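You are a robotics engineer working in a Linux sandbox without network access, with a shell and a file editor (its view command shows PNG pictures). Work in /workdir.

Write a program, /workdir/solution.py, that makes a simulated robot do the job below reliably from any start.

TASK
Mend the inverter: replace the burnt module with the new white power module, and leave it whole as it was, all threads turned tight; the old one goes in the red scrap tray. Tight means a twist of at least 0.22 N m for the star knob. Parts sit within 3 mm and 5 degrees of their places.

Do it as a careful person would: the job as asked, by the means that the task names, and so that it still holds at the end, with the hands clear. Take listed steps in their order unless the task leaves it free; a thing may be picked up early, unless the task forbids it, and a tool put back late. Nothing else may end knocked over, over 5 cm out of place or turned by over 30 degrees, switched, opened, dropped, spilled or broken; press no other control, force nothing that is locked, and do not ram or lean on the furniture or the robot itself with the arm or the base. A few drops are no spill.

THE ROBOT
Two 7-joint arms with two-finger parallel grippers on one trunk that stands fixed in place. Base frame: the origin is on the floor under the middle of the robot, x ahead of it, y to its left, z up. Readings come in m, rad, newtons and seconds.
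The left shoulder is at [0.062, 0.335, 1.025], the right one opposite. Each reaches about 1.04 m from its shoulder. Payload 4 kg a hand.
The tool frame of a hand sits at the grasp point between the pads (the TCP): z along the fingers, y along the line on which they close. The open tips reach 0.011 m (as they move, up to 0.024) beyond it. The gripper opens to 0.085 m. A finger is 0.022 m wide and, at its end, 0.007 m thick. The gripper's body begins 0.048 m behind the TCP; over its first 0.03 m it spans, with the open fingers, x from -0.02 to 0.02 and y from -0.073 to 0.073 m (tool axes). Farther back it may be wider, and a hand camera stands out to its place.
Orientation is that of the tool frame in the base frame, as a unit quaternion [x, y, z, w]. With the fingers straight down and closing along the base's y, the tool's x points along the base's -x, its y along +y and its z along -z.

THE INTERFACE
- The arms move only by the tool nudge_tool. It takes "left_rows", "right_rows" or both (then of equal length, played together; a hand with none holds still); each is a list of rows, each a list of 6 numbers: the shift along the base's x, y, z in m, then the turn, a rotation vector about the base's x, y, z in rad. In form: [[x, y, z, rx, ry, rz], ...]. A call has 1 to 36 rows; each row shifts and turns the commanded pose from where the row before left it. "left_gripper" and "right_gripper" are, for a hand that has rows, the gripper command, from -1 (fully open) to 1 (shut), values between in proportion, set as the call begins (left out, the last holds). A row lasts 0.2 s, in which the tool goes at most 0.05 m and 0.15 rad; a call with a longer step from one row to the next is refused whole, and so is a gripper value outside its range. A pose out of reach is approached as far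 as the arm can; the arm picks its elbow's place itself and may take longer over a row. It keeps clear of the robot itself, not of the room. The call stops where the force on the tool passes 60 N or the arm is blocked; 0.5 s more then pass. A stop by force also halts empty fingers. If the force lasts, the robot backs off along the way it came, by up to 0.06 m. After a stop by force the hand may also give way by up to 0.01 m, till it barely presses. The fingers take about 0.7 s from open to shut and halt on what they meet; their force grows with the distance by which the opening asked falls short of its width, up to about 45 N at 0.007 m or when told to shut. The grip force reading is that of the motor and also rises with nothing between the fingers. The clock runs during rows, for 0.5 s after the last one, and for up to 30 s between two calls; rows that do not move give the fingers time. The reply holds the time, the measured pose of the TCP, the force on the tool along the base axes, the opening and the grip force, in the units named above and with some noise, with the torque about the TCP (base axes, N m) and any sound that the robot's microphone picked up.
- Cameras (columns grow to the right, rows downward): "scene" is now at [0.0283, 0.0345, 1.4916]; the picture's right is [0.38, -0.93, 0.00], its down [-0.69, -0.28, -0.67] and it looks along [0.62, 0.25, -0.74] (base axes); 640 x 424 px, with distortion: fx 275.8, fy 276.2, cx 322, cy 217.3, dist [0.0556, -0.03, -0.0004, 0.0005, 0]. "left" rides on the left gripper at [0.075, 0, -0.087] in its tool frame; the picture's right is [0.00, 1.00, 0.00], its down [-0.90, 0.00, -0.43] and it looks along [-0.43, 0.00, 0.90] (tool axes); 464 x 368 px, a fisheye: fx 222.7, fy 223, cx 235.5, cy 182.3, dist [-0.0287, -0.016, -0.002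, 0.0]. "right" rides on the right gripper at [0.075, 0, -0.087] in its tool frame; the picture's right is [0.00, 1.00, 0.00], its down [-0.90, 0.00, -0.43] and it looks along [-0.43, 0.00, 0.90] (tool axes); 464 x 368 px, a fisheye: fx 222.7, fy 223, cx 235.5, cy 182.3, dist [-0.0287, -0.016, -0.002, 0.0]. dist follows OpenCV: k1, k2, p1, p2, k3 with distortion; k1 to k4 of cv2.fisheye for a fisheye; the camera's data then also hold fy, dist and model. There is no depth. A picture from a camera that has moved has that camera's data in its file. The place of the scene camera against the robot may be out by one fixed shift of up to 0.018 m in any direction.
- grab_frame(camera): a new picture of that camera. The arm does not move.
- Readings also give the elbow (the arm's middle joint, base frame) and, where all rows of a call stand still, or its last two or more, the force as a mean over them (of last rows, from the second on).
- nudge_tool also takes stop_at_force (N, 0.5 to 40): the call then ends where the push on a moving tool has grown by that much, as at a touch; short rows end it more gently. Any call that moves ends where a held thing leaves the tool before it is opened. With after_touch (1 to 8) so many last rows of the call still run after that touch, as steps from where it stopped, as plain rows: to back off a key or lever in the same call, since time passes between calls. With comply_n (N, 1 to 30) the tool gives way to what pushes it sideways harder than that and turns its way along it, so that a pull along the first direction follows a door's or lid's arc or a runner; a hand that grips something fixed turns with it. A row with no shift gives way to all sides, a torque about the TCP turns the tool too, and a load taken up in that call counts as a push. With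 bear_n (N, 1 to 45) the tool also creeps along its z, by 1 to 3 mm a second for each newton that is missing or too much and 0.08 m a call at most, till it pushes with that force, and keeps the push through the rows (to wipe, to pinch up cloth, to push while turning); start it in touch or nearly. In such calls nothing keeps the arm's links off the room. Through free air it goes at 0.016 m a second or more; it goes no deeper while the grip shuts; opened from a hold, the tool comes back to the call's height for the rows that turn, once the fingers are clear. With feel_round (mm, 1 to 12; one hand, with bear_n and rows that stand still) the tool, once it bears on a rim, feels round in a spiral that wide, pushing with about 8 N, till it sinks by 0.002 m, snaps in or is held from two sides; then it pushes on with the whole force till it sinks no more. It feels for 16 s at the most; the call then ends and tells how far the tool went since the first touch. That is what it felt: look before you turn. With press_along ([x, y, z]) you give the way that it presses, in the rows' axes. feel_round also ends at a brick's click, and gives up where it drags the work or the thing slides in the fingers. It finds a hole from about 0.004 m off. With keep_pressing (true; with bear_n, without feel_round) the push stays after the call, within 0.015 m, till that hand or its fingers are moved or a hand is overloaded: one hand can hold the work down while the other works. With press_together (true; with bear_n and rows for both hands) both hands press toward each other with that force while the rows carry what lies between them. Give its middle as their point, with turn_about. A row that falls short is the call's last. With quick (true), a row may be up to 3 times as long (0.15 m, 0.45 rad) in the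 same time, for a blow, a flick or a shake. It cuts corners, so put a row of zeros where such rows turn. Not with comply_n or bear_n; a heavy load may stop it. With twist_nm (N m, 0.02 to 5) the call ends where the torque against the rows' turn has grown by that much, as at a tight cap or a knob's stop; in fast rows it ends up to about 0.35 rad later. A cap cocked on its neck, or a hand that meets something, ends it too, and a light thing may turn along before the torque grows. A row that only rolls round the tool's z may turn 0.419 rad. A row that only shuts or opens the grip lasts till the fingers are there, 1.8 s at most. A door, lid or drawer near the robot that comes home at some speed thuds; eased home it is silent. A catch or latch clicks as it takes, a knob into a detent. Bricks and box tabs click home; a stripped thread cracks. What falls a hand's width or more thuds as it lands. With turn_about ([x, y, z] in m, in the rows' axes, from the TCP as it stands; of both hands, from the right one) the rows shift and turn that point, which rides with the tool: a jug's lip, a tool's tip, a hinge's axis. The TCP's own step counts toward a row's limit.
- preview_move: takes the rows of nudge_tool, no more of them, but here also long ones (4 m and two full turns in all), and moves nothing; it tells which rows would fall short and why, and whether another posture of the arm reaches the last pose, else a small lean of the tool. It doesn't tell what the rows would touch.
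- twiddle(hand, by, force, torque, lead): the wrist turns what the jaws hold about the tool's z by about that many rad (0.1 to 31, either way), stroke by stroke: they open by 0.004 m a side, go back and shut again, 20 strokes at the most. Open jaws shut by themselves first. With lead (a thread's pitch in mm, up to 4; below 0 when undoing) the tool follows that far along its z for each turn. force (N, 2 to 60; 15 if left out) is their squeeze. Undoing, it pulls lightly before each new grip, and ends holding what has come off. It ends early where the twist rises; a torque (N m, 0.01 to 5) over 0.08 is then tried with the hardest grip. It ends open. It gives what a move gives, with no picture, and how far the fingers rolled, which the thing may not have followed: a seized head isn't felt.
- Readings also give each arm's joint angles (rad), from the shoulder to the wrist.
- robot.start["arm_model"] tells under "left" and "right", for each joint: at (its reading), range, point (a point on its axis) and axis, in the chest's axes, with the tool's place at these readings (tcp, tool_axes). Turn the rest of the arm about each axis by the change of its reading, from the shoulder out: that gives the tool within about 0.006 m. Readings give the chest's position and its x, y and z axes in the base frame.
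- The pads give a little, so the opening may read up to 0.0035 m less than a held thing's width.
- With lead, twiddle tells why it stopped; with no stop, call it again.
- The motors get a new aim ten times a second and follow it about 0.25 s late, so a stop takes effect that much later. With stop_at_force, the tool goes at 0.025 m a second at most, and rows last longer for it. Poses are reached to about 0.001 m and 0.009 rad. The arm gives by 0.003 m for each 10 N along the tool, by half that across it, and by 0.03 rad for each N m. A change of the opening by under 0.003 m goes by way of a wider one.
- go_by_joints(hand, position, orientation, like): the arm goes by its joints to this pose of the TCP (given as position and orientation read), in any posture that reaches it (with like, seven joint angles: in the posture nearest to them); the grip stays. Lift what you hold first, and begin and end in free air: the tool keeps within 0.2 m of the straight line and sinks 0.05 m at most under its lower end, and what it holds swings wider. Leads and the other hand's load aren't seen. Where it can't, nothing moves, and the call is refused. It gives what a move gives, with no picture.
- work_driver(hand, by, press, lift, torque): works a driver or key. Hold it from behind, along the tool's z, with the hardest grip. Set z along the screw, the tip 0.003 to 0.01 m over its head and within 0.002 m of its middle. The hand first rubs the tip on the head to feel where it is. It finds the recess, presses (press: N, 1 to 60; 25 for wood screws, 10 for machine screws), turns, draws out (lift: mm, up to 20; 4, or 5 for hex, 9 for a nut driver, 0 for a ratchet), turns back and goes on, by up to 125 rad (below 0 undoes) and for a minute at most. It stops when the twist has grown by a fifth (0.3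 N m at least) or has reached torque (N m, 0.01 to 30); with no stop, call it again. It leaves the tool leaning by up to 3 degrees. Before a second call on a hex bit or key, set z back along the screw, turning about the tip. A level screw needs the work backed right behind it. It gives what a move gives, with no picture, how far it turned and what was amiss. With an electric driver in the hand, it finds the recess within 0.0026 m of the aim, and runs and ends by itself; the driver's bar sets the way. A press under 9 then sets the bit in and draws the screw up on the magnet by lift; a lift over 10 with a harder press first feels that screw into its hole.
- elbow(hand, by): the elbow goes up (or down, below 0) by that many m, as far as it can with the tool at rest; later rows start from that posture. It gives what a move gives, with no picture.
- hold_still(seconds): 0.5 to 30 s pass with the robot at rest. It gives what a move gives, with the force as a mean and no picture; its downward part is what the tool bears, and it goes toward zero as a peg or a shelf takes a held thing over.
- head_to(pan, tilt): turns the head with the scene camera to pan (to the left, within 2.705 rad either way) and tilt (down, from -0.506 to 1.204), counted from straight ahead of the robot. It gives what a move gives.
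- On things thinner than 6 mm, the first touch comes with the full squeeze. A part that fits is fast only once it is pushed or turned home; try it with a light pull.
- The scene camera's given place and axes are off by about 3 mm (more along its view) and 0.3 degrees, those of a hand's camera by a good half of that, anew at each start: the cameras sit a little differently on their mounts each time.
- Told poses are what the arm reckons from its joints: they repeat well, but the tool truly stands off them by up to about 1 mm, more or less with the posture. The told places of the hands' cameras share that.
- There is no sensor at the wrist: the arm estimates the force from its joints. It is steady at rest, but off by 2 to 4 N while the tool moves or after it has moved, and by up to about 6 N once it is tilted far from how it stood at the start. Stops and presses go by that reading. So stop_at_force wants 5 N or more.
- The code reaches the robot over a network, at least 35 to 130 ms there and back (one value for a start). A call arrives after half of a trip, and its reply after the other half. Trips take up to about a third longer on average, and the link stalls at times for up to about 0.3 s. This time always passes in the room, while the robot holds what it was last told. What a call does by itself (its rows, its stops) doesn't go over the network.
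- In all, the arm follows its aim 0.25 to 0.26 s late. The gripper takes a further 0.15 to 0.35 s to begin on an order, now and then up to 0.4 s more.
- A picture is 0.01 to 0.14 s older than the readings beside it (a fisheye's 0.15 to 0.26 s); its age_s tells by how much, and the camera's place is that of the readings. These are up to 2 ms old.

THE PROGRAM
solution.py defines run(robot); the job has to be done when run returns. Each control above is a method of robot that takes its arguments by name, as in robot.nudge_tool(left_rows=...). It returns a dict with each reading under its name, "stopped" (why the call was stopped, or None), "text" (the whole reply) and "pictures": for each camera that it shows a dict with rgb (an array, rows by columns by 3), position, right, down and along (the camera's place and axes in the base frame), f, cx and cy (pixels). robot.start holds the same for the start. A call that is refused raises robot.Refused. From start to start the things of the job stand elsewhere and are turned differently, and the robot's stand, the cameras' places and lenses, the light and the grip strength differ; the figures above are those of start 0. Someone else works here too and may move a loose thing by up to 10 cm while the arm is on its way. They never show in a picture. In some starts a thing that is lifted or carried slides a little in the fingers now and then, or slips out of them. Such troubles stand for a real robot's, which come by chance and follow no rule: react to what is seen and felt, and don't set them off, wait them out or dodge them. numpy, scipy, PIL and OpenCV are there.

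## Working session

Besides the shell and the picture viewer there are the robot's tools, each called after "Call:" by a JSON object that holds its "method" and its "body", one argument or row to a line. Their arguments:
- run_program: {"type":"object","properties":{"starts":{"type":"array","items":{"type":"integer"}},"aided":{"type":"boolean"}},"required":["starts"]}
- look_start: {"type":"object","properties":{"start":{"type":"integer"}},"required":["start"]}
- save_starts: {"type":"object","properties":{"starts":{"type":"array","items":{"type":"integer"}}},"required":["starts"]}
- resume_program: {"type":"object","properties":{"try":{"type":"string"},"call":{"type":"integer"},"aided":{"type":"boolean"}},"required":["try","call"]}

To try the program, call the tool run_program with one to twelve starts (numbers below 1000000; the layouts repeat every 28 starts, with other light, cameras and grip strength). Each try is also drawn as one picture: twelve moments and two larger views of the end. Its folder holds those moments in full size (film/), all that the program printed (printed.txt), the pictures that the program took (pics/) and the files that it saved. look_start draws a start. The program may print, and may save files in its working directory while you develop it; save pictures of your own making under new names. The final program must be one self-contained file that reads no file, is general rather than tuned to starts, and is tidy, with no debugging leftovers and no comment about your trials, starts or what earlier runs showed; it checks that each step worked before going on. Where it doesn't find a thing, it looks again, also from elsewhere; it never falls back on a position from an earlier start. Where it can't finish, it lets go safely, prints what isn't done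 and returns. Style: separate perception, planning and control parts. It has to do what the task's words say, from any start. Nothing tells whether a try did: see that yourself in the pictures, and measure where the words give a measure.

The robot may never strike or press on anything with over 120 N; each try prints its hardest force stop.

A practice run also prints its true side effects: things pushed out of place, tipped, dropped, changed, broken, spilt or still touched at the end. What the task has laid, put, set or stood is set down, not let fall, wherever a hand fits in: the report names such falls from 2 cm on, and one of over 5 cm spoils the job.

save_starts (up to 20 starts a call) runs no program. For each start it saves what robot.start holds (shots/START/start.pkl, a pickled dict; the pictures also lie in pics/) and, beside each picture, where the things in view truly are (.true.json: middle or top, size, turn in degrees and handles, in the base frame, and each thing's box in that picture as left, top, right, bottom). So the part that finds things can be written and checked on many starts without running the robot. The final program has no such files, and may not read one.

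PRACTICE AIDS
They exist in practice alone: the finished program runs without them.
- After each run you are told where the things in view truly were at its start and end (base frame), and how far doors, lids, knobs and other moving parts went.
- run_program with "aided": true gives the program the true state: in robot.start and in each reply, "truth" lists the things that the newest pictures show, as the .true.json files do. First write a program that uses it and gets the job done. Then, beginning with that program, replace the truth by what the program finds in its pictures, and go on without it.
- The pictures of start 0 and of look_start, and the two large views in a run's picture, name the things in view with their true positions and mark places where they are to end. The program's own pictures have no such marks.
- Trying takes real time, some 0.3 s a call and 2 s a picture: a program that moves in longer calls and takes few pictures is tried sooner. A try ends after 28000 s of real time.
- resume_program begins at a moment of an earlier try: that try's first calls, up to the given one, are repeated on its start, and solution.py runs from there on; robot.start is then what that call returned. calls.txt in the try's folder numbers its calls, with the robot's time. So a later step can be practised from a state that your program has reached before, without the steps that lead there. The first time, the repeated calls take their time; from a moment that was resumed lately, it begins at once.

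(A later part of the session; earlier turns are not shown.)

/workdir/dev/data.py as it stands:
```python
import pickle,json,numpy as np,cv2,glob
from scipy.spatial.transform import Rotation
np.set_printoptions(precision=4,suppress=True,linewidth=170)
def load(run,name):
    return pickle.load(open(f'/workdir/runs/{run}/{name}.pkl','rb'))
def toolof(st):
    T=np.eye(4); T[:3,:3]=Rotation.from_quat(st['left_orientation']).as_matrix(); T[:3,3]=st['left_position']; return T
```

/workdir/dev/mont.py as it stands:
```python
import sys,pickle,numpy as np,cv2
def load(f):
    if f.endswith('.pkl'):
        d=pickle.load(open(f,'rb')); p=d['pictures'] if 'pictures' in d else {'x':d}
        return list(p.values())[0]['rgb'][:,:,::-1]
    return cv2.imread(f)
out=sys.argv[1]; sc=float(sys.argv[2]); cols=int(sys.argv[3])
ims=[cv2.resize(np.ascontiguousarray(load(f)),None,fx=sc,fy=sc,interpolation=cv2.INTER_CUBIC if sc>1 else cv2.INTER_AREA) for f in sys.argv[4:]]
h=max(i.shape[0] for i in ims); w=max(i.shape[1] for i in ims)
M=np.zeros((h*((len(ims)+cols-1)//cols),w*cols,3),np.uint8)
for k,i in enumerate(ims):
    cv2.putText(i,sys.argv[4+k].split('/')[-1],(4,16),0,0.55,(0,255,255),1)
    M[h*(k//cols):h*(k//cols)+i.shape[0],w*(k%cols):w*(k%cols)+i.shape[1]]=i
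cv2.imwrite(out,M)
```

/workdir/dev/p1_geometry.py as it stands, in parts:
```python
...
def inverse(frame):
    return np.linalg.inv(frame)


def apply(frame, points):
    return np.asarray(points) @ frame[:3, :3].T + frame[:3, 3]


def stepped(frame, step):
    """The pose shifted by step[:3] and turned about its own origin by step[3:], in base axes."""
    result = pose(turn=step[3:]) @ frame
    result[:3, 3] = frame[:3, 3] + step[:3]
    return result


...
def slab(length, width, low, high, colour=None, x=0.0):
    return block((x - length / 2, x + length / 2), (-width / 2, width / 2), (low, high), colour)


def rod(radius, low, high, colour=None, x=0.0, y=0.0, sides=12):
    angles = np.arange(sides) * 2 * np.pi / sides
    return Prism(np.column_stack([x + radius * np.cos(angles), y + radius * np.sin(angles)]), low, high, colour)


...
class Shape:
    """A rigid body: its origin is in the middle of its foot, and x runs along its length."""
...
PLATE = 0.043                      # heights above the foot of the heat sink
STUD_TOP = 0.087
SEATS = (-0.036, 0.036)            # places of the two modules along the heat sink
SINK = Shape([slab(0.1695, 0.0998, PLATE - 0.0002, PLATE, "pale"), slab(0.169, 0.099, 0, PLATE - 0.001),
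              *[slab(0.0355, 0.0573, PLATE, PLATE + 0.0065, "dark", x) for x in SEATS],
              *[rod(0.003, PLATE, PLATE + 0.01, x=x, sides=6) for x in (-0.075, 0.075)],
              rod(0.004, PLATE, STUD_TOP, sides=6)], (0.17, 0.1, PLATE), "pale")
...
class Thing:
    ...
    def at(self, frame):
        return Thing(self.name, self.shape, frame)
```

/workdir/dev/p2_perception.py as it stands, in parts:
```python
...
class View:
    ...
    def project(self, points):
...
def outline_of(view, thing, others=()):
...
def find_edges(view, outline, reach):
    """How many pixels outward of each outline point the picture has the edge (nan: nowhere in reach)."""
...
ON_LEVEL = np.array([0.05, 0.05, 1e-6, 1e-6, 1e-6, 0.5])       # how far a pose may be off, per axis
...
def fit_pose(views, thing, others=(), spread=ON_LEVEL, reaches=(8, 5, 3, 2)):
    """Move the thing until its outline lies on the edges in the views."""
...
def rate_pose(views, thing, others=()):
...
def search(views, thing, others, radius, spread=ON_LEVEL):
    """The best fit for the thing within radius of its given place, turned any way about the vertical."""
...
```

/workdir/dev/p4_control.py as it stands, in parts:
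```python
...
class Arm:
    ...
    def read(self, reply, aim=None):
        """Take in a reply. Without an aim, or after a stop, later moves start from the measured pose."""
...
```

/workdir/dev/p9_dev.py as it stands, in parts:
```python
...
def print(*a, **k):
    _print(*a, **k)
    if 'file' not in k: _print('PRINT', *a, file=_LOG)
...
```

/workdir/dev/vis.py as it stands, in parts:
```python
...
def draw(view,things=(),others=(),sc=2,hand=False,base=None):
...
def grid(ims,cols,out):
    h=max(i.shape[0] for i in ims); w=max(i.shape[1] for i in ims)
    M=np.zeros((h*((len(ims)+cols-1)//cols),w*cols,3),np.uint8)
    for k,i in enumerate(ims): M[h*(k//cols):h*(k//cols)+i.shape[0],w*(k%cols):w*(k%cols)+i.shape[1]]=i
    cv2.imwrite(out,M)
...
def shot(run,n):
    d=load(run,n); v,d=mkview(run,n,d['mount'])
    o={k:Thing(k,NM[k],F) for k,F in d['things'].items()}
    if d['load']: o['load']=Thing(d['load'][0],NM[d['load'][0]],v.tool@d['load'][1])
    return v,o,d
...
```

```bash
cd /workdir && cat runs/017_start8/log.txt | sed -e 's/PIC .*/PIC/' | cut -c1-260 | sed -n 171,250p; echo ......; sed -e 's/PIC .*/PIC/' runs/017_start10/log.txt | cut -c1-220 | sed -n 38,60p; ls runs/017_start10 runs/017_start10/film
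```

```text
      fit_pose clamp bar [545.5 333.3 739. ] yaw -90.2 tilt 0.0 moved [ 0.2 -0.5 -0.   0.   0.   1.2] vis 1.00 conf 1.00 ref 0.00 
115 t426 nudge_tool left_rows=1x sum [0. 0. 0.] 0.0 left_gripper=0.06 -> [545.3 334.  820.7] yaw -90.2 tilt 0.2 w 0.0405 F [0.2, -2.2, 1.7] Tz 0.01 j7 -1.103  
116 t428 nudge_tool left_rows=3x sum [ 0.3 -0.7  0. ] -0.0 -> [545.8 333.1 820.3] yaw -90.2 tilt 0.2 w 0.0405 F [-0.1, -2.1, 1.4] Tz 0.0 j7 -1.107  
117 t429 nudge_tool left_rows=5x sum [ -0.1   0.1 -19.2] -0.0 stop_at_force=15 -> [545.7 333.2 801.3] yaw -90.2 tilt 0.0 w 0.0405 F [0.3, -0.4, 0.2] Tz 0.0 j7 -1.087  
118 t432 nudge_tool left_rows=9x sum [ -0.1   0.1 -35. ] -0.0 stop_at_force=10 -> [545.7 333.7 766. ] yaw -90.2 tilt 0.0 w 0.0405 F [-0.6, -1.4, 2.0] Tz -0.06 j7 -1.054  
119 t433 nudge_tool left_rows=1x sum [0. 0. 0.] 0.0 left_gripper=1 -> [545.6 333.6 766.1] yaw -90.5 tilt 0.0 w 0.0201 F [-0.4, -0.8, 1.9] Tz -0.05 j7 -1.049  
120 PIC
      fit_pose clamp bar [545.6 333.6 739. ] yaw -90.4 tilt 0.0 moved [ 0.   0.3  0.  -0.   0.  -3.8] vis 0.64 conf 1.00 ref 0.00 
121 t435 nudge_tool left_rows=5x sum [ 0.  0. 20.] 0.0 stop_at_force=20 -> [545.4 332.9 786.5] yaw -90.5 tilt 0.0 w 0.0201 F [0.4, -1.3, 0.5] Tz -0.08 j7 -1.07  
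== fit_in
122 t438 nudge_tool left_rows=13x sum [ 120.2 -104.5  112.7] 0.0 -> [665.  228.9 898.4] yaw -90.5 tilt 0.0 w 0.0201 F [-0.2, -0.6, -1.1] Tz 0.04 j7 -1.442  
123 PIC
      fit_pose heat sink [665.5 283.6 739. ] yaw -90.1 tilt 0.0 moved [-0.3 -0.1 -0.  -0.   0.   0.3] vis 0.66 conf 0.96 ref 0.02 
      fit_pose clamp bar [665.  228.9 871.5] yaw -90.4 tilt 0.0 moved [ 0.   0.   0.2 -0.   0.  -0. ] vis 0.64 conf 1.00 ref 0.00 
      allow_for_slide = None [ 0.   0.  26.9] yaw 179.9 tilt 0.0
124 t440 nudge_tool left_rows=4x sum [ 0.2 54.8  0. ] 0.1 -> [665.6 283.8 898.8] yaw -90.5 tilt 0.0 w 0.0201 F [-0.2, -3.5, 0.4] Tz -0.07 j7 -1.337  
125 t442 nudge_tool left_rows=7x sum [ -0.   -0.1 -29.8] 0.1 stop_at_force=15 -> [665.7 283.9 868.9] yaw -90.0 tilt 0.2 w 0.0201 F [0.3, -2.3, 0.7] Tz -0.01 j7 -1.332  
126 t443 nudge_tool left_rows=3x sum [ -0.1  -0.2 -10. ] -0.1 stop_at_force=15 -> [665.7 283.9 859.2] yaw -90.0 tilt 0.0 w 0.0201 F [0.4, -1.5, 1.1] Tz 0.0 j7 -1.326  
127 t446 nudge_tool left_rows=11x sum [ -0.1  -0.2 -40.1] -0.1 stop_at_force=7.0 -> [665.9 282.9 831.1] yaw -90.5 tilt 0.0 w 0.0201 F [0.7, -2.1, 1.2] Tz -0.04 j7 -1.307 stopped in row 11: TOUCH 
128 t447 nudge_tool left_rows=4x sum [  0.    0.  -12.2] 0.0 stop_at_force=7.0 -> [665.9 282.9 831.1] yaw -90.5 tilt 0.0 w 0.0201 F [-0.1, -1.6, 1.5] Tz -0.05 j7 -1.309 stopped in row 3: TOUCH 
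      set_down = 0.00017802348760987893 
129 t449 nudge_tool left_rows=1x sum [0. 0. 0.] 0.0 left_gripper=0.06 -> [665.9 282.8 831.1] yaw -90.5 tilt 0.0 w 0.0405 F [0.4, -2.0, 1.0] Tz 0.02 j7 -1.309  
130 t451 nudge_tool left_rows=7x sum [ 0.  0. 30.] 0.0 -> [665.8 283.8 861.1] yaw -90.5 tilt 0.0 w 0.0405 F [-0.3, -1.2, 0.4] Tz -0.11 j7 -1.323  
== verify clamp bar
131 t452 nudge_tool left_rows=1x sum [0. 0. 0.] 0.0 left_gripper=-1.0 -> [665.8 283.6 860.9] yaw -90.5 tilt 0.0 w 0.0852 F [-0.3, -1.0, 0.3] Tz -0.05 j7 -1.323  
132 t454 nudge_tool left_rows=5x sum [ -0.1 -55.   37.9] 0.1 -> [665.  228.4 899.3] yaw -90.5 tilt 0.2 w 0.0852 F [-0.8, 0.0, 1.3] Tz -0.01 j7 -1.443  
133 PIC
      fit_pose heat sink [665.7 284.1 739. ] yaw -90.2 tilt 0.0 moved [ 0.1  0.4 -0.  -0.  -0.  -1. ] vis 0.69 conf 0.96 ref 0.04 
      fit_pose clamp bar [666.4 283.6 804. ] yaw -90.5 tilt 0.0 moved [ 0.7 -0.4  0.  -0.   0.  -5.1] vis 1.00 conf 0.98 ref 0.01 
== do fit_knob
== close_on knob
134 t455 nudge_tool left_rows=1x sum [0. 0. 0.] 0.0 left_gripper=-1.0 -> [665.  228.6 899.3] yaw -90.5 tilt 0.0 w 0.0852 F [-0.8, -0.2, 1.0] Tz -0.04 j7 -1.443  
135 t458 nudge_tool left_rows=8x sum [ -73.6 -139.8    0. ] -30.9 -> [591.6  87.9 899.3] yaw -121.2 tilt 0.2 w 0.0852 F [2.0, -1.1, 0.1] Tz -0.07 j7 -1.185  
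136 t462 nudge_tool left_rows=17x sum [ -0.    0.4 -75.7] -0.0 stop_at_force=15 -> [591.4  88.6 823.9] yaw -121.2 tilt 0.3 w 0.0852 F [2.5, -0.9, -0.7] Tz -0.11 j7 -1.152  
137 PIC
      fit_pose knob [590.3  89.6 739. ] yaw -0.4 tilt 0.0 moved [-1.3  0.9  0.  -0.   0.  15. ] vis 1.00 conf 1.00 ref 0.01 
138 t464 nudge_tool left_rows=1x sum [0. 0. 0.] 0.0 left_gripper=-0.27 -> [591.4  88.6 824.2] yaw -121.2 tilt 0.3 w 0.0544 F [2.5, -1.0, -1.4] Tz -0.11 j7 -1.152  
139 t465 nudge_tool left_rows=3x sum [-1.2  1.   0. ] 0.8 -> [589.9  89.8 823.9] yaw -120.2 tilt 0.2 w 0.0544 F [2.1, -1.5, -0.4] Tz -0.04 j7 -1.166  
140 t467 nudge_tool left_rows=6x sum [  0.2  -0.1 -20.2] -0.1 stop_at_force=15 -> [590.5  89.8 803.3] yaw -120.2 tilt 0.2 w 0.0544 F [1.5, -0.7, 2.5] Tz 0.01 j7 -1.155  
141 t469 nudge_tool left_rows=9x sum [ -0.1  -0.1 -34.9] -0.1 stop_at_force=10 -> [590.6  89.7 768. ] yaw -120.7 tilt 0.4 w 0.0544 F [0.9, -2.6, 1.3] Tz 0.03 j7 -1.141  
142 t471 nudge_tool left_rows=1x sum [0. 0. 0.] 0.0 left_gripper=1 -> [590.6  89.7 768.5] yaw -120.7 tilt 0.4 w 0.032 F [1.5, -2.6, 1.2] Tz 0.01 j7 -1.141  
143 PIC
      fit_pose knob [590.6  88.8 739. ] yaw -0.6 tilt 0.0 moved [ 0.4 -0.8  0.  -0.   0.  -4.3] vis 0.53 conf 0.71 ref 0.00 
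144 t473 nudge_tool left_rows=5x sum [ 0.  0. 20.] 0.0 stop_at_force=20 -> [590.2  89.6 788.6] yaw -120.7 tilt 0.4 w 0.032 F [0.3, -2.0, -0.3] Tz -0.11 j7 -1.152  
== fit_in
145 t476 nudge_tool left_rows=13x sum [ 75.2 139.4 110.5] 30.2 -> [665.1 229.3 898.5] yaw -90.6 tilt 0.3 w 0.032 F [0.5, -1.4, 3.0] Tz -0.12 j7 -1.436  
146 PIC
      fit_pose heat sink [665.6 283.9 739. ] yaw -89.7 tilt 0.0 moved [-0.1 -0.2 -0.  -0.   0.   8.2] vis 0.69 conf 0.96 ref 0.03 
      fit_pose knob [665.  228.6 869.7] yaw 29.4 tilt 0.1 moved [0.  0.  0.6 0.  0.  0. ] vis 0.54 conf 0.89 ref 0.00 
      allow_for_slide = None [-0.8 -0.  28.8] yaw 59.9 tilt 0.4
147 t478 nudge_tool left_rows=4x sum [ 0.4 55.4  0. ] 0.6 -> [665.3 284.3 898.7] yaw -89.8 tilt 0.5 w 0.032 F [0.2, -1.6, 0.8] Tz -0.02 j7 -1.361  
148 t480 nudge_tool left_rows=7x sum [  0.2   0.2 -27.9] 0.0 stop_at_force=15 -> [665.9 284.2 871.4] yaw -89.8 tilt 0.6 w 0.032 F [1.5, -1.2, 2.3] Tz 0.01 j7 -1.347  
149 t482 nudge_tool left_rows=4x sum [ -0.1   0.2 -10.3] 0.0 stop_at_force=15 -> [665.9 284.8 861. ] yaw -89.8 tilt 0.6 w 0.032 F [0.1, -1.7, 1.6] Tz 0.03 j7 -1.337  
150 t483 nudge_tool left_rows=6x sum [ -0.1  -0.1 -22.6] 0.0 stop_at_force=7.0 -> [665.4 285.1 850.8] yaw -89.8 tilt 0.5 w 0.032 F [1.5, -1.0, 2.5] Tz -0.13 j7 -1.332 stopped in row 5: TOUCH 
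151 t485 nudge_tool left_rows=4x sum [  0.    0.  -12.4] 0.0 stop_at_force=7.0 -> [665.4 285.1 850.8] yaw -89.8 tilt 0.4 w 0.032 F [1.3, -0.7, 2.3] Tz -0.08 j7 -1.333 stopped in row 3: TOUCH 
      set_down = 0.0004322622455673712 
152 t536 twiddle hand=left by=12 lead=1.25 force=15 torque=0.25 -> [665.5 284.8 848.1] yaw 122.6 tilt 0.4 w 0.0476 F [0.9, -2.0, 1.2] Tz -0.08 j7 0.857  ['fingers rolled: 12.008', 'strokes: 5']
153 t598 twiddle hand=left by=12 lead=1.25 force=15 torque=0.25 -> [665.5 284.6 846.2] yaw 155.2 tilt 0.7 w 0.0476 F [1.2, -0.4, -1.1] Tz 0.02 j7 0.342  ['fingers rolled: 12.008', 'strokes: 6']
154 t650 twiddle hand=left by=12 lead=1.25 force=15 torque=0.25 -> [666.  284.6 844.9] yaw 7.3 tilt 0.4 w 0.0476 F [0.0, 0.1, 1.0] Tz -0.03 j7 2.608  ['fingers rolled: 12.008', 'strokes: 5']
155 t677 twiddle hand=left by=12 lead=1.25 force=15 torque=0.25 -> [664.9 285.  844.7] yaw 129.0 tilt 0.9 w 0.0476 F [1.3, -0.9, 2.1] Tz -0.06 j7 0.724 the twist at the wrist rose to the torque asked for ['fingers rolled: 1.728', 'strokes: 3', 'stopped: the tw
156 t678 nudge_tool left_rows=1x sum [0. 0. 0.] 0.0 left_gripper=-0.27 -> [664.9 284.9 844.7] yaw 129.0 tilt 0.9 w 0.0544 F [1.5, -0.9, 2.2] Tz -0.03 j7 0.724  
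157 t680 nudge_tool left_rows=7x sum [ 0.  0. 30.] 0.0 -> [665.  284.8 874.7] yaw 129.0 tilt 0.8 w 0.0544 F [0.9, -2.5, -0.2] Tz -0.09 j7 0.73  
== do tighten_knob
== close_on knob
158 t681 nudge_tool left_rows=1x sum [0. 0. 0.] 0.0 left_gripper=-1.0 -> [665.  284.8 874.9] yaw 129.1 tilt 0.9 w 0.0852 F [1.0, -2.2, -0.1] Tz 0.01 j7 0.73  
159 t686 nudge_tool left_rows=21x sum [  0.9 -56.1  24.3] 141.3 -> [666.5 229.3 899.3] yaw -89.6 tilt 0.1 w 0.0852 F [0.6, 0.7, 1.4] Tz 0.0 j7 -1.555  
160 PIC
      fit_pose heat sink [665.8 284.3 739. ] yaw -90.0 tilt 0.0 moved [ 0.2  0.5 -0.  -0.  -0.  -4.5] vis 0.68 conf 0.96 ref 0.04 
      fit_pose knob [665.6 284.3 814. ] yaw -109.7 tilt 0.0 moved [  -0.1    0.    -0.     0.     0.  -344.8] vis 1.00 conf 0.59 ref 0.22 
      fit_pose knob [666.2 284.5 814. ] yaw -56.8 tilt 0.0 moved [  0.4   0.1  -0.   -0.    0.  316.8] vis 1.00 conf 0.56 ref 0.15 
      fit_pose knob [665.8 284.5 814. ] yaw -52.2 tilt 0.0 moved [  0.1   0.2   0.    0.   -0.  135.3] vis 1.00 conf 0.61 ref 0.22 
      fit_pose knob [665.8 284.5 814. ] yaw -52.1 tilt 0.0 moved [   0.1    0.1    0.     0.     0.  -123.5] vis 1.00 conf 0.61 ref 0.22 
161 t688 nudge_tool left_rows=1x sum [0. 0. 0.] 0.0 left_gripper=-0.27 -> [666.5 229.4 899.3] yaw -89.7 tilt 0.1 w 0.0544 F [1.0, 0.5, 1.5] Tz -0.06 j7 -1.555  
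162 t690 nudge_tool left_rows=6x sum [-0.  55.4  0. ] -27.2 -> [667.1 284.3 900. ] yaw -117.0 tilt 0.1 w 0.0544 F [0.6, -0.9, 0.4] Tz -0.05 j7 -1.038  
163 t692 nudge_tool left_rows=6x sum [ -0.5   0.1 -21. ] 0.1 stop_at_force=15 -> [666.5 284.6 878.3] yaw -116.9 tilt 0.1 w 0.0544 F [0.1, -0.7, 1.0] Tz 0.01 j7 -1.033  
164 t694 nudge_tool left_rows=9x sum [ -0.2  -0.1 -34.9] 0.0 stop_at_force=10 -> [666.4 284.1 843.3] yaw -116.9 tilt 0.1 w 0.0544 F [1.7, -0.9, 1.6] Tz 0.03 j7 -1.025  
165 t696 nudge_tool left_rows=1x sum [0. 0. 0.] 0.0 left_gripper=1 -> [665.5 284.8 843.7] yaw -116.7 tilt 0.3 w 0.0328 F [-1.5, 0.2, 2.1] Tz 0.04 j7 -1.028  
166 t700 nudge_tool left_rows=30x sum [0. 0. 0.] -34.4 bear_n=15 twist_nm=0.38 -> [665.5 284.8 843.6] yaw -125.3 tilt 0.3 w 0.0328 F [0.9, -1.2, 1.0] Tz 0.03 j7 -0.897 stopped in row 9: the torque grew by the amount asked; the commanded pose is now the measure
PRINT tighten knob: it is not tight yet; trying again
== recover
......
24 PIC
      fit_pose guard [665.4 334.1 783. ] yaw -89.9 tilt 0.0 moved [ 0.3  0.1 -0.  -0.  -0.   1. ] vis 0.51 conf 1.00 ref 0.00 
25 t50 nudge_tool left_rows=5x sum [ 0.  0. 20.] 0.0 stop_at_force=20 -> [665.2 333.7 861.4] yaw -90.2 tilt 0.2 w 0.046 F [-1.5, -1.3, -1.0] Tz -0.06 j7 -1.276  ['heard: pop']
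== park
26 t54 nudge_tool left_rows=13x sum [  0.  244.3  50. ] -0.2 -> [665.  577.9 910.7] yaw -90.2 tilt 0.2 w 0.046 F [-0.5, 0.3, -1.0] Tz 0.08 j7 -0.983  
27 t59 nudge_tool left_rows=19x sum [  0.1   0.2 -87.8] -0.0 stop_at_force=15 -> [665.3 578.  822.1] yaw -90.2 tilt 0.0 w 0.046 F [-0.4, -0.1, -1.3] Tz -0.12 j7 -0.937  
28 t60 nudge_tool left_rows=10x sum [ -0.1   0.2 -36.6] -0.0 stop_at_force=7.0 -> [665.8 578.5 811.9] yaw -90.2 tilt 0.1 w 0.046 F [-0.7, -0.3, 2.4] Tz -0.17 j7 -0.935 stopped in row 5: TOUCH 
29 t61 nudge_tool left_rows=7x sum [  0.   0. -26.] 0.0 stop_at_force=7.0 -> [665.9 578.6 811.9] yaw -90.2 tilt 0.2 w 0.046 F [0.6, -0.1, 1.1] Tz -0.13 j7 -0.935 stopped in row 3: TOUCH 
      set_down = 0.013999993440671831 
30 t63 nudge_tool left_rows=5x sum [ 0.  0. 20.] 0.0 -> [665.1 578.3 831.9] yaw -90.2 tilt 0.0 w 0.046 F [0.5, 0.3, -1.6] Tz -0.07 j7 -0.942  
31 t64 nudge_tool left_rows=3x sum [ 0. -0.  0.] 0.0 -> [665.2 578.  831.9] yaw -90.2 tilt 0.0 w 0.046 F [0.3, 1.0, -1.6] Tz -0.07 j7 -0.942  
32 t66 nudge_tool left_rows=3x sum [-0.   0.2 -9. ] 0.0 stop_at_force=15 -> [665.  578.2 822.8] yaw -90.2 tilt 0.0 w 0.046 F [1.1, 0.7, 0.4] Tz 0.01 j7 -0.939  
33 t67 nudge_tool left_rows=10x sum [  0.1   0.1 -36.9] 0.0 stop_at_force=7.0 -> [665.8 578.6 812. ] yaw -90.2 tilt 0.0 w 0.046 F [-1.3, 0.6, 2.2] Tz -0.06 j7 -0.937 stopped in row 6: TOUCH 
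34 t68 nudge_tool left_rows=7x sum [  0.    0.  -26.1] 0.0 stop_at_force=7.0 -> [666.  578.5 812. ] yaw -90.2 tilt 0.0 w 0.046 F [-0.4, 0.0, 0.8] Tz 0.04 j7 -0.937 stopped in row 3: TOUCH 
      set_down = 0.014099993440671931 
35 t70 nudge_tool left_rows=5x sum [ 0.  0. 20.] 0.0 -> [665.4 578.8 832.1] yaw -90.2 tilt 0.1 w 0.046 F [0.8, 0.8, -1.3] Tz 0.07 j7 -0.944  
36 t71 nudge_tool left_rows=3x sum [ 0. -0.  0.] 0.0 -> [665.4 578.6 831.8] yaw -90.2 tilt 0.0 w 0.046 F [1.5, 0.4, -1.5] Tz 0.03 j7 -0.944  
37 t72 nudge_tool left_rows=3x sum [-0.1 -0.1 -9. ] 0.0 stop_at_force=15 -> [665.4 578.7 822.5] yaw -90.2 tilt 0.0 w 0.046 F [0.5, 0.3, 0.8] Tz 0.11 j7 -0.941  
38 t74 nudge_tool left_rows=10x sum [ -0.1  -0.2 -36.8] 0.0 stop_at_force=7.0 -> [665.1 577.9 811.8] yaw -90.2 tilt 0.0 w 0.046 F [-1.5, 1.8, 0.4] Tz 0.06 j7 -0.939 stopped in row 6: TOUCH 
39 t76 nudge_tool left_rows=7x sum [  0.    0.  -25.9] 0.0 stop_at_force=7.0 -> [665.2 577.9 811.8] yaw -90.2 tilt 0.1 w 0.046 F [-0.3, 1.4, 0.3] Tz 0.03 j7 -0.941 stopped in row 3: TOUCH 
      set_down = 0.013899993440671842 
40 t77 nudge_tool left_rows=5x sum [ 0.  0. 20.] 0.0 -> [665.4 578.1 831.8] yaw -90.2 tilt 0.2 w 0.046 F [0.4, 0.8, -0.7] Tz -0.02 j7 -0.948  
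41 t78 nudge_tool left_rows=3x sum [-0.  0.  0.] -0.0 -> [665.4 578.  831.5] yaw -90.2 tilt 0.0 w 0.046 F [-0.6, 0.5, -0.8] Tz 0.02 j7 -0.948  
runs/017_start10:
calls.txt
film
film.png
log.txt
p003.pkl
p005.pkl
p008.pkl
p010.pkl
p012.pkl
p015.pkl
p018.pkl
p024.pkl
pics
printed.txt
solution.py

runs/017_start10/film:
00_0s.png
01_9s.png
02_21s.png
03_38s.png
04_50s.png
05_64s.png
06_76s.png
07_87s.png
08_98s.png
09_110s.png
10_124s.png
11_134s.png
```

```bash
cd /workdir && ls -la runs/017_start10/pics | head; cat runs/017_start10/printed.txt | tail -20; python3 dev/mont.py /tmp/m.png 1 2 runs/017_start10/film/04_50s.png runs/017_start10/film/05_64s.png runs/017_start10/film/06_76s.png runs/017_start10/film/11_134s.png
```

```text
total 3188
drwxr-xr-x 2 agent agent   4096 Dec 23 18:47 .
drwxr-xr-x 4 agent agent   4096 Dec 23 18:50 ..
-rw-r--r-- 1 agent agent    269 Jan  1  1970 000_left.json
-rw-r--r-- 1 agent agent 277109 Jan  1  1970 000_left.png
-rw-r--r-- 1 agent agent    269 Jan  1  1970 000_right.json
-rw-r--r-- 1 agent agent 254046 Jan  1  1970 000_right.png
-rw-r--r-- 1 agent agent    274 Jan  1  1970 000_scene.json
-rw-r--r-- 1 agent agent 363251 Jan  1  1970 000_scene.png
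-rw-r--r-- 1 agent agent    272 Jan  1  1970 003_scene.json
Stopped: there is no room on the bench for the guard. Not done: take off guard, take off knob, take off bar, find burnt module, scrap burnt module, fit new module, fit bar, fit knob, tighten knob, fit guard
```

View /tmp/m.png

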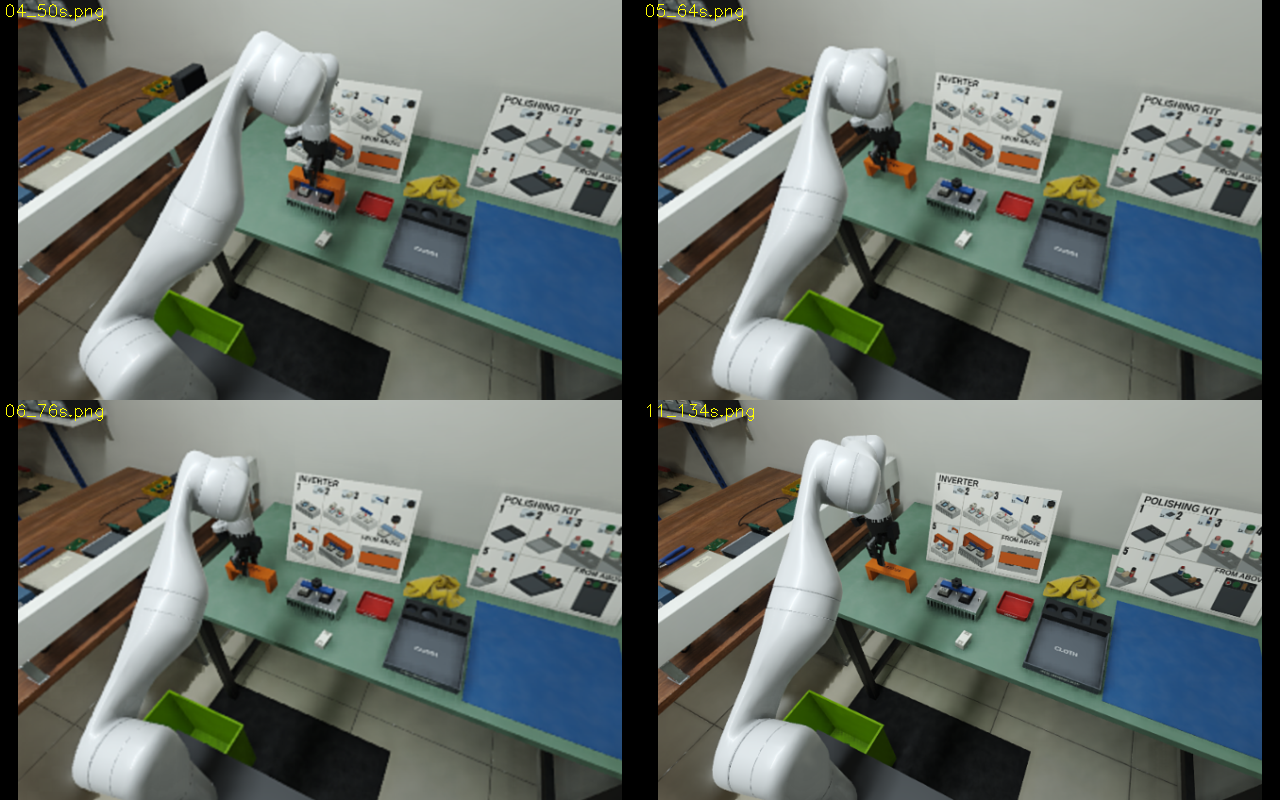

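```bash
cd /workdir && cat > /tmp/t1.py <<'E'
exec(open('/workdir/dev/vis.py').read())
import re
np.set_printoptions(precision=1,suppress=True,linewidth=220)
OLD=SINK
NEW=Shape([slab(0.1695, 0.0998, PLATE - 0.0002, PLATE, "pale"), slab(0.169, 0.099, 0, PLATE - 0.001),
              *[slab(0.0355, 0.0573, PLATE, PLATE + 0.0065, None, x) for x in SEATS],
              *[rod(0.003, PLATE, PLATE + 0.01, x=x, sides=6) for x in (-0.075, 0.075)],
              rod(0.004, PLATE, STUD_TOP, sides=6)], (0.17, 0.1, PLATE), "pale")
def misfit2(view, thing, others, reach):
    outline = outline_of(view, thing, others)
    edges = find_edges(view, outline, reach) if len(outline.points) else np.zeros(0)
    found = ~np.isnan(edges)
    points, normals = outline.points[found], outline.normals[found]
    targets = outline.pixels[found] + edges[found, None] * normals
    def errors(frame,b):
        off = (np.sum((view.project(apply(frame, points)) - targets) * normals, axis=1)+b) / (0.25 * reach)
        return np.sign(off) * np.sqrt(np.log1p(off ** 2))
    return errors
def fit2(views, thing, others=(), spread=ON_LEVEL, reaches=(8, 5, 3, 2)):
    step, frame = np.zeros(7), thing.frame
    for reach in reaches:
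        misfits = [misfit2(view, thing.at(frame), others, reach) for view in views]
        def errors(scaled):
            moved = stepped(thing.frame, scaled[:6] * spread)
            return np.concatenate([scaled, *[misfit(moved,0.5*scaled[6]) for misfit in misfits]])
        step = least_squares(errors, step, method="lm", max_nfev=100).x
        frame = stepped(thing.frame, step[:6] * spread)
    return rate_pose(views, thing.at(frame), others),0.5*step[6]
if __name__=='__main__':
  for run in sorted(glob.glob('/workdir/runs/017_*')):
    r=os.path.basename(run); L=open(run+'/log.txt').read().split('\n')
    ns=[int(L[i-1].split()[0]) for i,l in enumerate(L) if 'fit_pose heat sink' in l and ' PIC' in L[i-1]]
    cal=[l for l in L if 'calibrate' in l][0]; c=np.array(re.search(r'\[(.*?)\]',cal)[1].split(),float)
    rows=[]
    for n in ns[:10]:
        v,o,d=shot(r,f'p{n:03d}'); s=o['heat sink']; oth=[t for k,t in o.items() if k!='heat sink']
        a=fit_pose([v],s,oth); b=fit_pose([v],Thing(s.name,NEW,s.frame),oth); e,bias=fit2([v],Thing(s.name,NEW,s.frame),oth)
        rows.append(np.r_[a.frame[:2,3]*1e3-c[:2],b.frame[:2,3]*1e3-c[:2],e.frame[:2,3]*1e3-c[:2],bias,10*(b.confirmed-b.refuted),10*b.visible,10*(a.confirmed-a.refuted)])
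    if rows:
        rows=np.array(rows); print(r,c,len(rows),'mean',rows.mean(0),'sd',rows.std(0)[:6],'min',rows.min(0)[7:])
E
python3 /tmp/t1.py; for s in 8 12 14; do grep PIC runs/017_start$s/log.txt | tail -n 7 | grep -o 'finned[^;]*\|star[^;]*' | tr '\n' ' '; echo; done
```

```text
017_start11 [664.8 335.2 782.9] 7 mean [ 0.3  0.3  0.2  0.3  0.2  0.2  0.1 10.   9.7  8.4] sd [0.3 0.5 0.3 0.6 0.3 0.6] min [9.9 8.4 5.9]
017_start12 [665.4 334.  782.3] 10 mean [-0.6 -0.5 -0.6 -0.6 -0.6 -0.6 -0.1 10.   9.8  9.2] sd [0.6 0.6 0.6 0.6 0.6 0.6] min [10.   8.3  7.8]
017_start13 [665.4 286.1 782.9] 7 mean [ 0.1 -0.1  0.1 -0.1  0.1 -0.1  0.1  9.8  9.7  7.7] sd [0.2 0.4 0.2 0.4 0.2 0.4] min [9.7 8.4 5.7]
017_start14 [664.6 251.8 781.7] 10 mean [-0.3 31.8 -0.3 31.8 -0.4 31.8  0.1  9.3  9.7  7.9] sd [0.3 0.6 0.3 0.6 0.2 0.6] min [9.1 8.3 6.4]
017_start15 [665.5 333.8 781.6] 10 mean [ 0.1 -0.2  0.1 -0.2  0.1 -0.2 -0.   9.9  9.8  8.5] sd [0.5 0.3 0.4 0.3 0.4 0.3] min [9.8 8.4 6.6]
017_start16 [665.2 335.8 781.9] 10 mean [ 0.4 -0.5  0.4 -0.4  0.4 -0.5  0.  10.   9.8  8.9] sd [0.3 0.3 0.3 0.3 0.3 0.3] min [9.9 8.4 7.2]
017_start17 [665.4 334.  782.5] 10 mean [ 0.1  0.1  0.1  0.1  0.1  0.1 -0.  10.   9.8  9.4] sd [0.2 0.2 0.2 0.2 0.2 0.2] min [10.   8.3  9.1]
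017_start26 [665.1 285.5 781. ] 10 mean [ 0.3 -0.1  0.3 -0.1  0.3 -0.1  0.1 10.   9.8  8.9] sd [0.1 0.2 0.1 0.2 0.1 0.2] min [10.   8.4  8.3]
017_start4 [665.6 334.5 782.2] 10 mean [-0.1  0.1 -0.1  0.1 -0.1  0.1  0.1 10.   9.7  8.3] sd [0.6 0.4 0.6 0.4 0.6 0.4] min [9.9 8.4 6.5]
017_start6 [665.7 334.9 782.2] 10 mean [ 0.3 -0.2  0.3 -0.2  0.3 -0.2  0.1 10.   9.8  9.2] sd [0.2 0.3 0.2 0.2 0.2 0.2] min [10.   8.3  8.7]
017_start8 [665.5 283.9 782. ] 10 mean [ 0.2 -0.   0.2 -0.1  0.2 -0.1 -0.1 10.   9.8  9.3] sd [0.2 0.2 0.2 0.3 0.2 0.3] min [10.   8.3  8.8]
star [0.59, 0.09] 0.74 y-1.0 t0 finned [0.665, 0.285] 0.74 y-90.0 t0 star [0.665, 0.229] 0.87 y30.0 t0 finned [0.665, 0.285] 0.74 y-90.0 t0 star [0.665, 0.285] 0.815 y9.0 t0 finned [0.665, 0.285] 0.74 y-90.0 t0 star [0.665, 0.285] 0.815 y-1.0 t0 finned [0.665, 0.285] 0.74 y-90.0 t0 star [0.665, 0.285] 0.815 y-2.0 t0 finned [0.665, 0.285] 0.74 y-90.0 t0 star [0.665, 0.285] 0.815 y-3.0 t0 finned [0.665, 0.285] 0.74 y-90.0 t0 star [0.665, 0.285] 0.815 y-5.0 t0 finned [0.665, 0.285] 0.74 y-90.0 t0 
star [0.679, 0.515] 0.74 y-1.0 t1 finned [0.664, 0.334] 0.74 y-91.0 t0 star [0.664, 0.278] 0.87 y29.0 t1 finned [0.664, 0.334] 0.74 y-91.0 t0 star [0.664, 0.334] 0.815 y1.0 t0 finned [0.664, 0.334] 0.74 y-91.0 t0 star [0.664, 0.334] 0.815 y-5.0 t0 finned [0.664, 0.334] 0.74 y-91.0 t0 star [0.664, 0.334] 0.815 y-10.0 t0 finned [0.664, 0.334] 0.74 y-91.0 t0 star [0.664, 0.334] 0.815 y-11.0 t0 finned [0.664, 0.334] 0.74 y-91.0 t0 star [0.664, 0.334] 0.815 y-12.0 t0 finned [0.664, 0.334] 0.74 y-91.0 t0 
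star [0.55, 0.478] 0.74 y0.0 t0 finned [0.665, 0.285] 0.74 y-90.0 t0 star [0.664, 0.229] 0.87 y29.0 t1 finned [0.665, 0.285] 0.74 y-90.0 t0 star [0.665, 0.285] 0.815 y2.0 t0 finned [0.665, 0.285] 0.74 y-90.0 t0 star [0.665, 0.285] 0.815 y2.0 t0 finned [0.665, 0.285] 0.74 y-90.0 t0 star [0.665, 0.285] 0.815 y0.0 t0 finned [0.665, 0.285] 0.74 y-90.0 t0 star [0.665, 0.285] 0.815 y0.0 t0 finned [0.665, 0.285] 0.74 y-90.0 t0 star [0.665, 0.285] 0.815 y-2.0 t0 finned [0.665, 0.285] 0.74 y-90.0 t0 
```

```bash
cd /workdir && grep -v nudge runs/017_start14/log.txt | sed -e 's/PIC .*/PIC/' | cut -c1-200 | sed -n 8,32p; cat > /tmp/t2.py <<'E'
exec(open('/workdir/dev/vis.py').read())
ims=[]
for r,nm in (('017_start14','new module'),('017_start6','clamp bar'),('017_start15','new module'),('017_start26','new module')):
    L=open(f'/workdir/runs/{r}/log.txt').read().split('\n')
    i=[i for i,l in enumerate(L) if 'allow_for_slide' in l and nm in L[i-1]][0]
    ns=[int(l.split()[0]) for l in L[:i] if ' PIC' in l][-2:]
    print(r,ns,[l[:150] for l in L[i-12:i] if 'fit_pose '+nm in l])
    v0,o0,d0=shot(r,f'p{ns[0]:03d}'); v,o,d=shot(r,f'p{ns[1]:03d}')
    F=inverse(v.tool)@o['load'].frame
    ims+= [draw(v0,[o['load'].at(v0.tool@F)],sc=3)[450:850,400:1000],draw(v,[o['load']],sc=3)[450:850,400:1000]]
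grid(ims,2,'/tmp/m.png')
E
python3 /tmp/t2.py
```

```text
4 t9 go_by_joints hand=left position=[0.58 0.24 1.02] like=[ 0.2  0.8  0.4  1.1 -0.3  1.3 -1.4] orientation=[ 0.71  0.71 -0.    0.  ] -> [ 577.5  244.  1020. ] yaw -90.0 tilt 0.4 w 0.0853 F [0.4, 2.5,
5 PIC
      search guard [663.3 286.3 786. ] yaw 90.2 tilt 0.0 moved [-6.3  2.7 -2.4 -0.  -0.  13.7] vis 1.00 conf 0.99 ref 0.00 
8 PIC
10 PIC
12 PIC
15 PIC
      search guard [663.5 237.6 785.4] yaw -90.0 tilt 0.0 moved [  0.2 -48.7  -0.6  -0.    0.   -4. ] vis 0.81 conf 0.55 ref 0.07 
      calibrate guard [664.6 251.8 781.7] yaw -90.2 tilt 0.0 moved [ 1.1 14.2 -3.7 -0.   0.  -2.2] vis 1.00 conf 0.49 ref 0.25 [-0.0021  0.0011  0.0037 -0.0016 -0.0021  0.0018]
17 PIC
19 PIC
21 PIC
24 PIC
      search guard [664.9 322.4 781.6] yaw -90.0 tilt 0.0 moved [ 1.4 84.8 -3.9 -0.   0.   0.4] vis 0.69 conf 0.84 ref 0.00 
      calibrate guard [664.6 323.3 780.7] yaw -89.9 tilt 0.0 moved [-0.3  1.  -0.8 -0.   0.   1.7] vis 1.00 conf 0.52 ref 0.27 [-0.0026  0.001   0.0042 -0.001   0.0009  0.0007]
26 PIC
28 PIC
30 PIC
33 PIC
      search guard [664.6 269.4 781. ] yaw -90.1 tilt 0.0 moved [ -0.3 -53.   -0.5  -0.    0.   -0.9] vis 0.82 conf 0.63 ref 0.00 
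      calibrate guard [664.5 283.5 781.9] yaw -90.0 tilt 0.0 moved [-0.1 14.1  0.9 -0.   0.   0.5] vis 1.00 conf 0.95 ref 0.00 [-0.0024  0.0011  0.0041 -0.     -0.001   0.0003]
      search scrap tray [667.9  89.8 738.9] yaw 2.3 tilt 0.0 moved [   3.4 -193.7   -0.    -0.    -0.  1612. ] vis 0.87 conf 0.92 ref 0.02 
      search new module [525.4 265.2 738.9] yaw 64.4 tilt 0.0 moved [-139.1  -18.3    0.     0.     0.  2694.9] vis 1.00 conf 0.84 ref 0.04 
== do take_off_guard
== close_on guard
017_start14 [115, 118] ['      fit_pose new module [525.3 265.1 738.9] yaw 64.5 tilt 0.0 moved [-1.1 -0.6  0.   0.   0.   1.3] vis 0.69 conf 0.90 ref 0.00 ', '      fit_pose new module [664.6 229.  868.9] yaw -179.7 tilt 0.1 moved [-0.   0.   1.9 -0.  -0.  -0. ] vis 0.69 conf 0.50 ref 0.00 ']
017_start6 [121, 124] ['      fit_pose clamp bar [546.8 335.1 739.2] yaw -90.0 tilt 0.0 moved [ 0.6  0.4  0.  -0.   0.  -0.8] vis 0.66 conf 0.97 ref 0.00 ', '      fit_pose clamp bar [665.8 280.4 875. ] yaw -90.0 tilt 0.0 moved [ 0.  -0.   3.3 -0.   0.  -0. ] vis 0.65 conf 0.90 ref 0.02 ']
017_start15 [98, 101] ['      fit_pose new module [544.9 185.  738.6] yaw -89.3 tilt 0.0 moved [-0.6  0.3  0.   0.   0.   8.7] vis 0.69 conf 0.83 ref 0.00 ', '      fit_pose new module [665.3 279.4 869.3] yaw 0.2 tilt 0.3 moved [-0.   0.   1.6 -0.  -0.  -0. ] vis 0.69 conf 0.52 ref 0.00 ']
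017_start26 [98, 101] ['      fit_pose new module [587.4 106.3 738. ] yaw -81.9 tilt 0.0 moved [-1.   0.1  0.  -0.   0.   5. ] vis 0.69 conf 0.83 ref 0.00 ', '      fit_pose new module [665.5 229.1 863.7] yaw -0.2 tilt 0.1 moved [ 0.   0.  -3.5 -0.  -0.  -0. ] vis 0.69 conf 0.44 ref 0.00 ']
```

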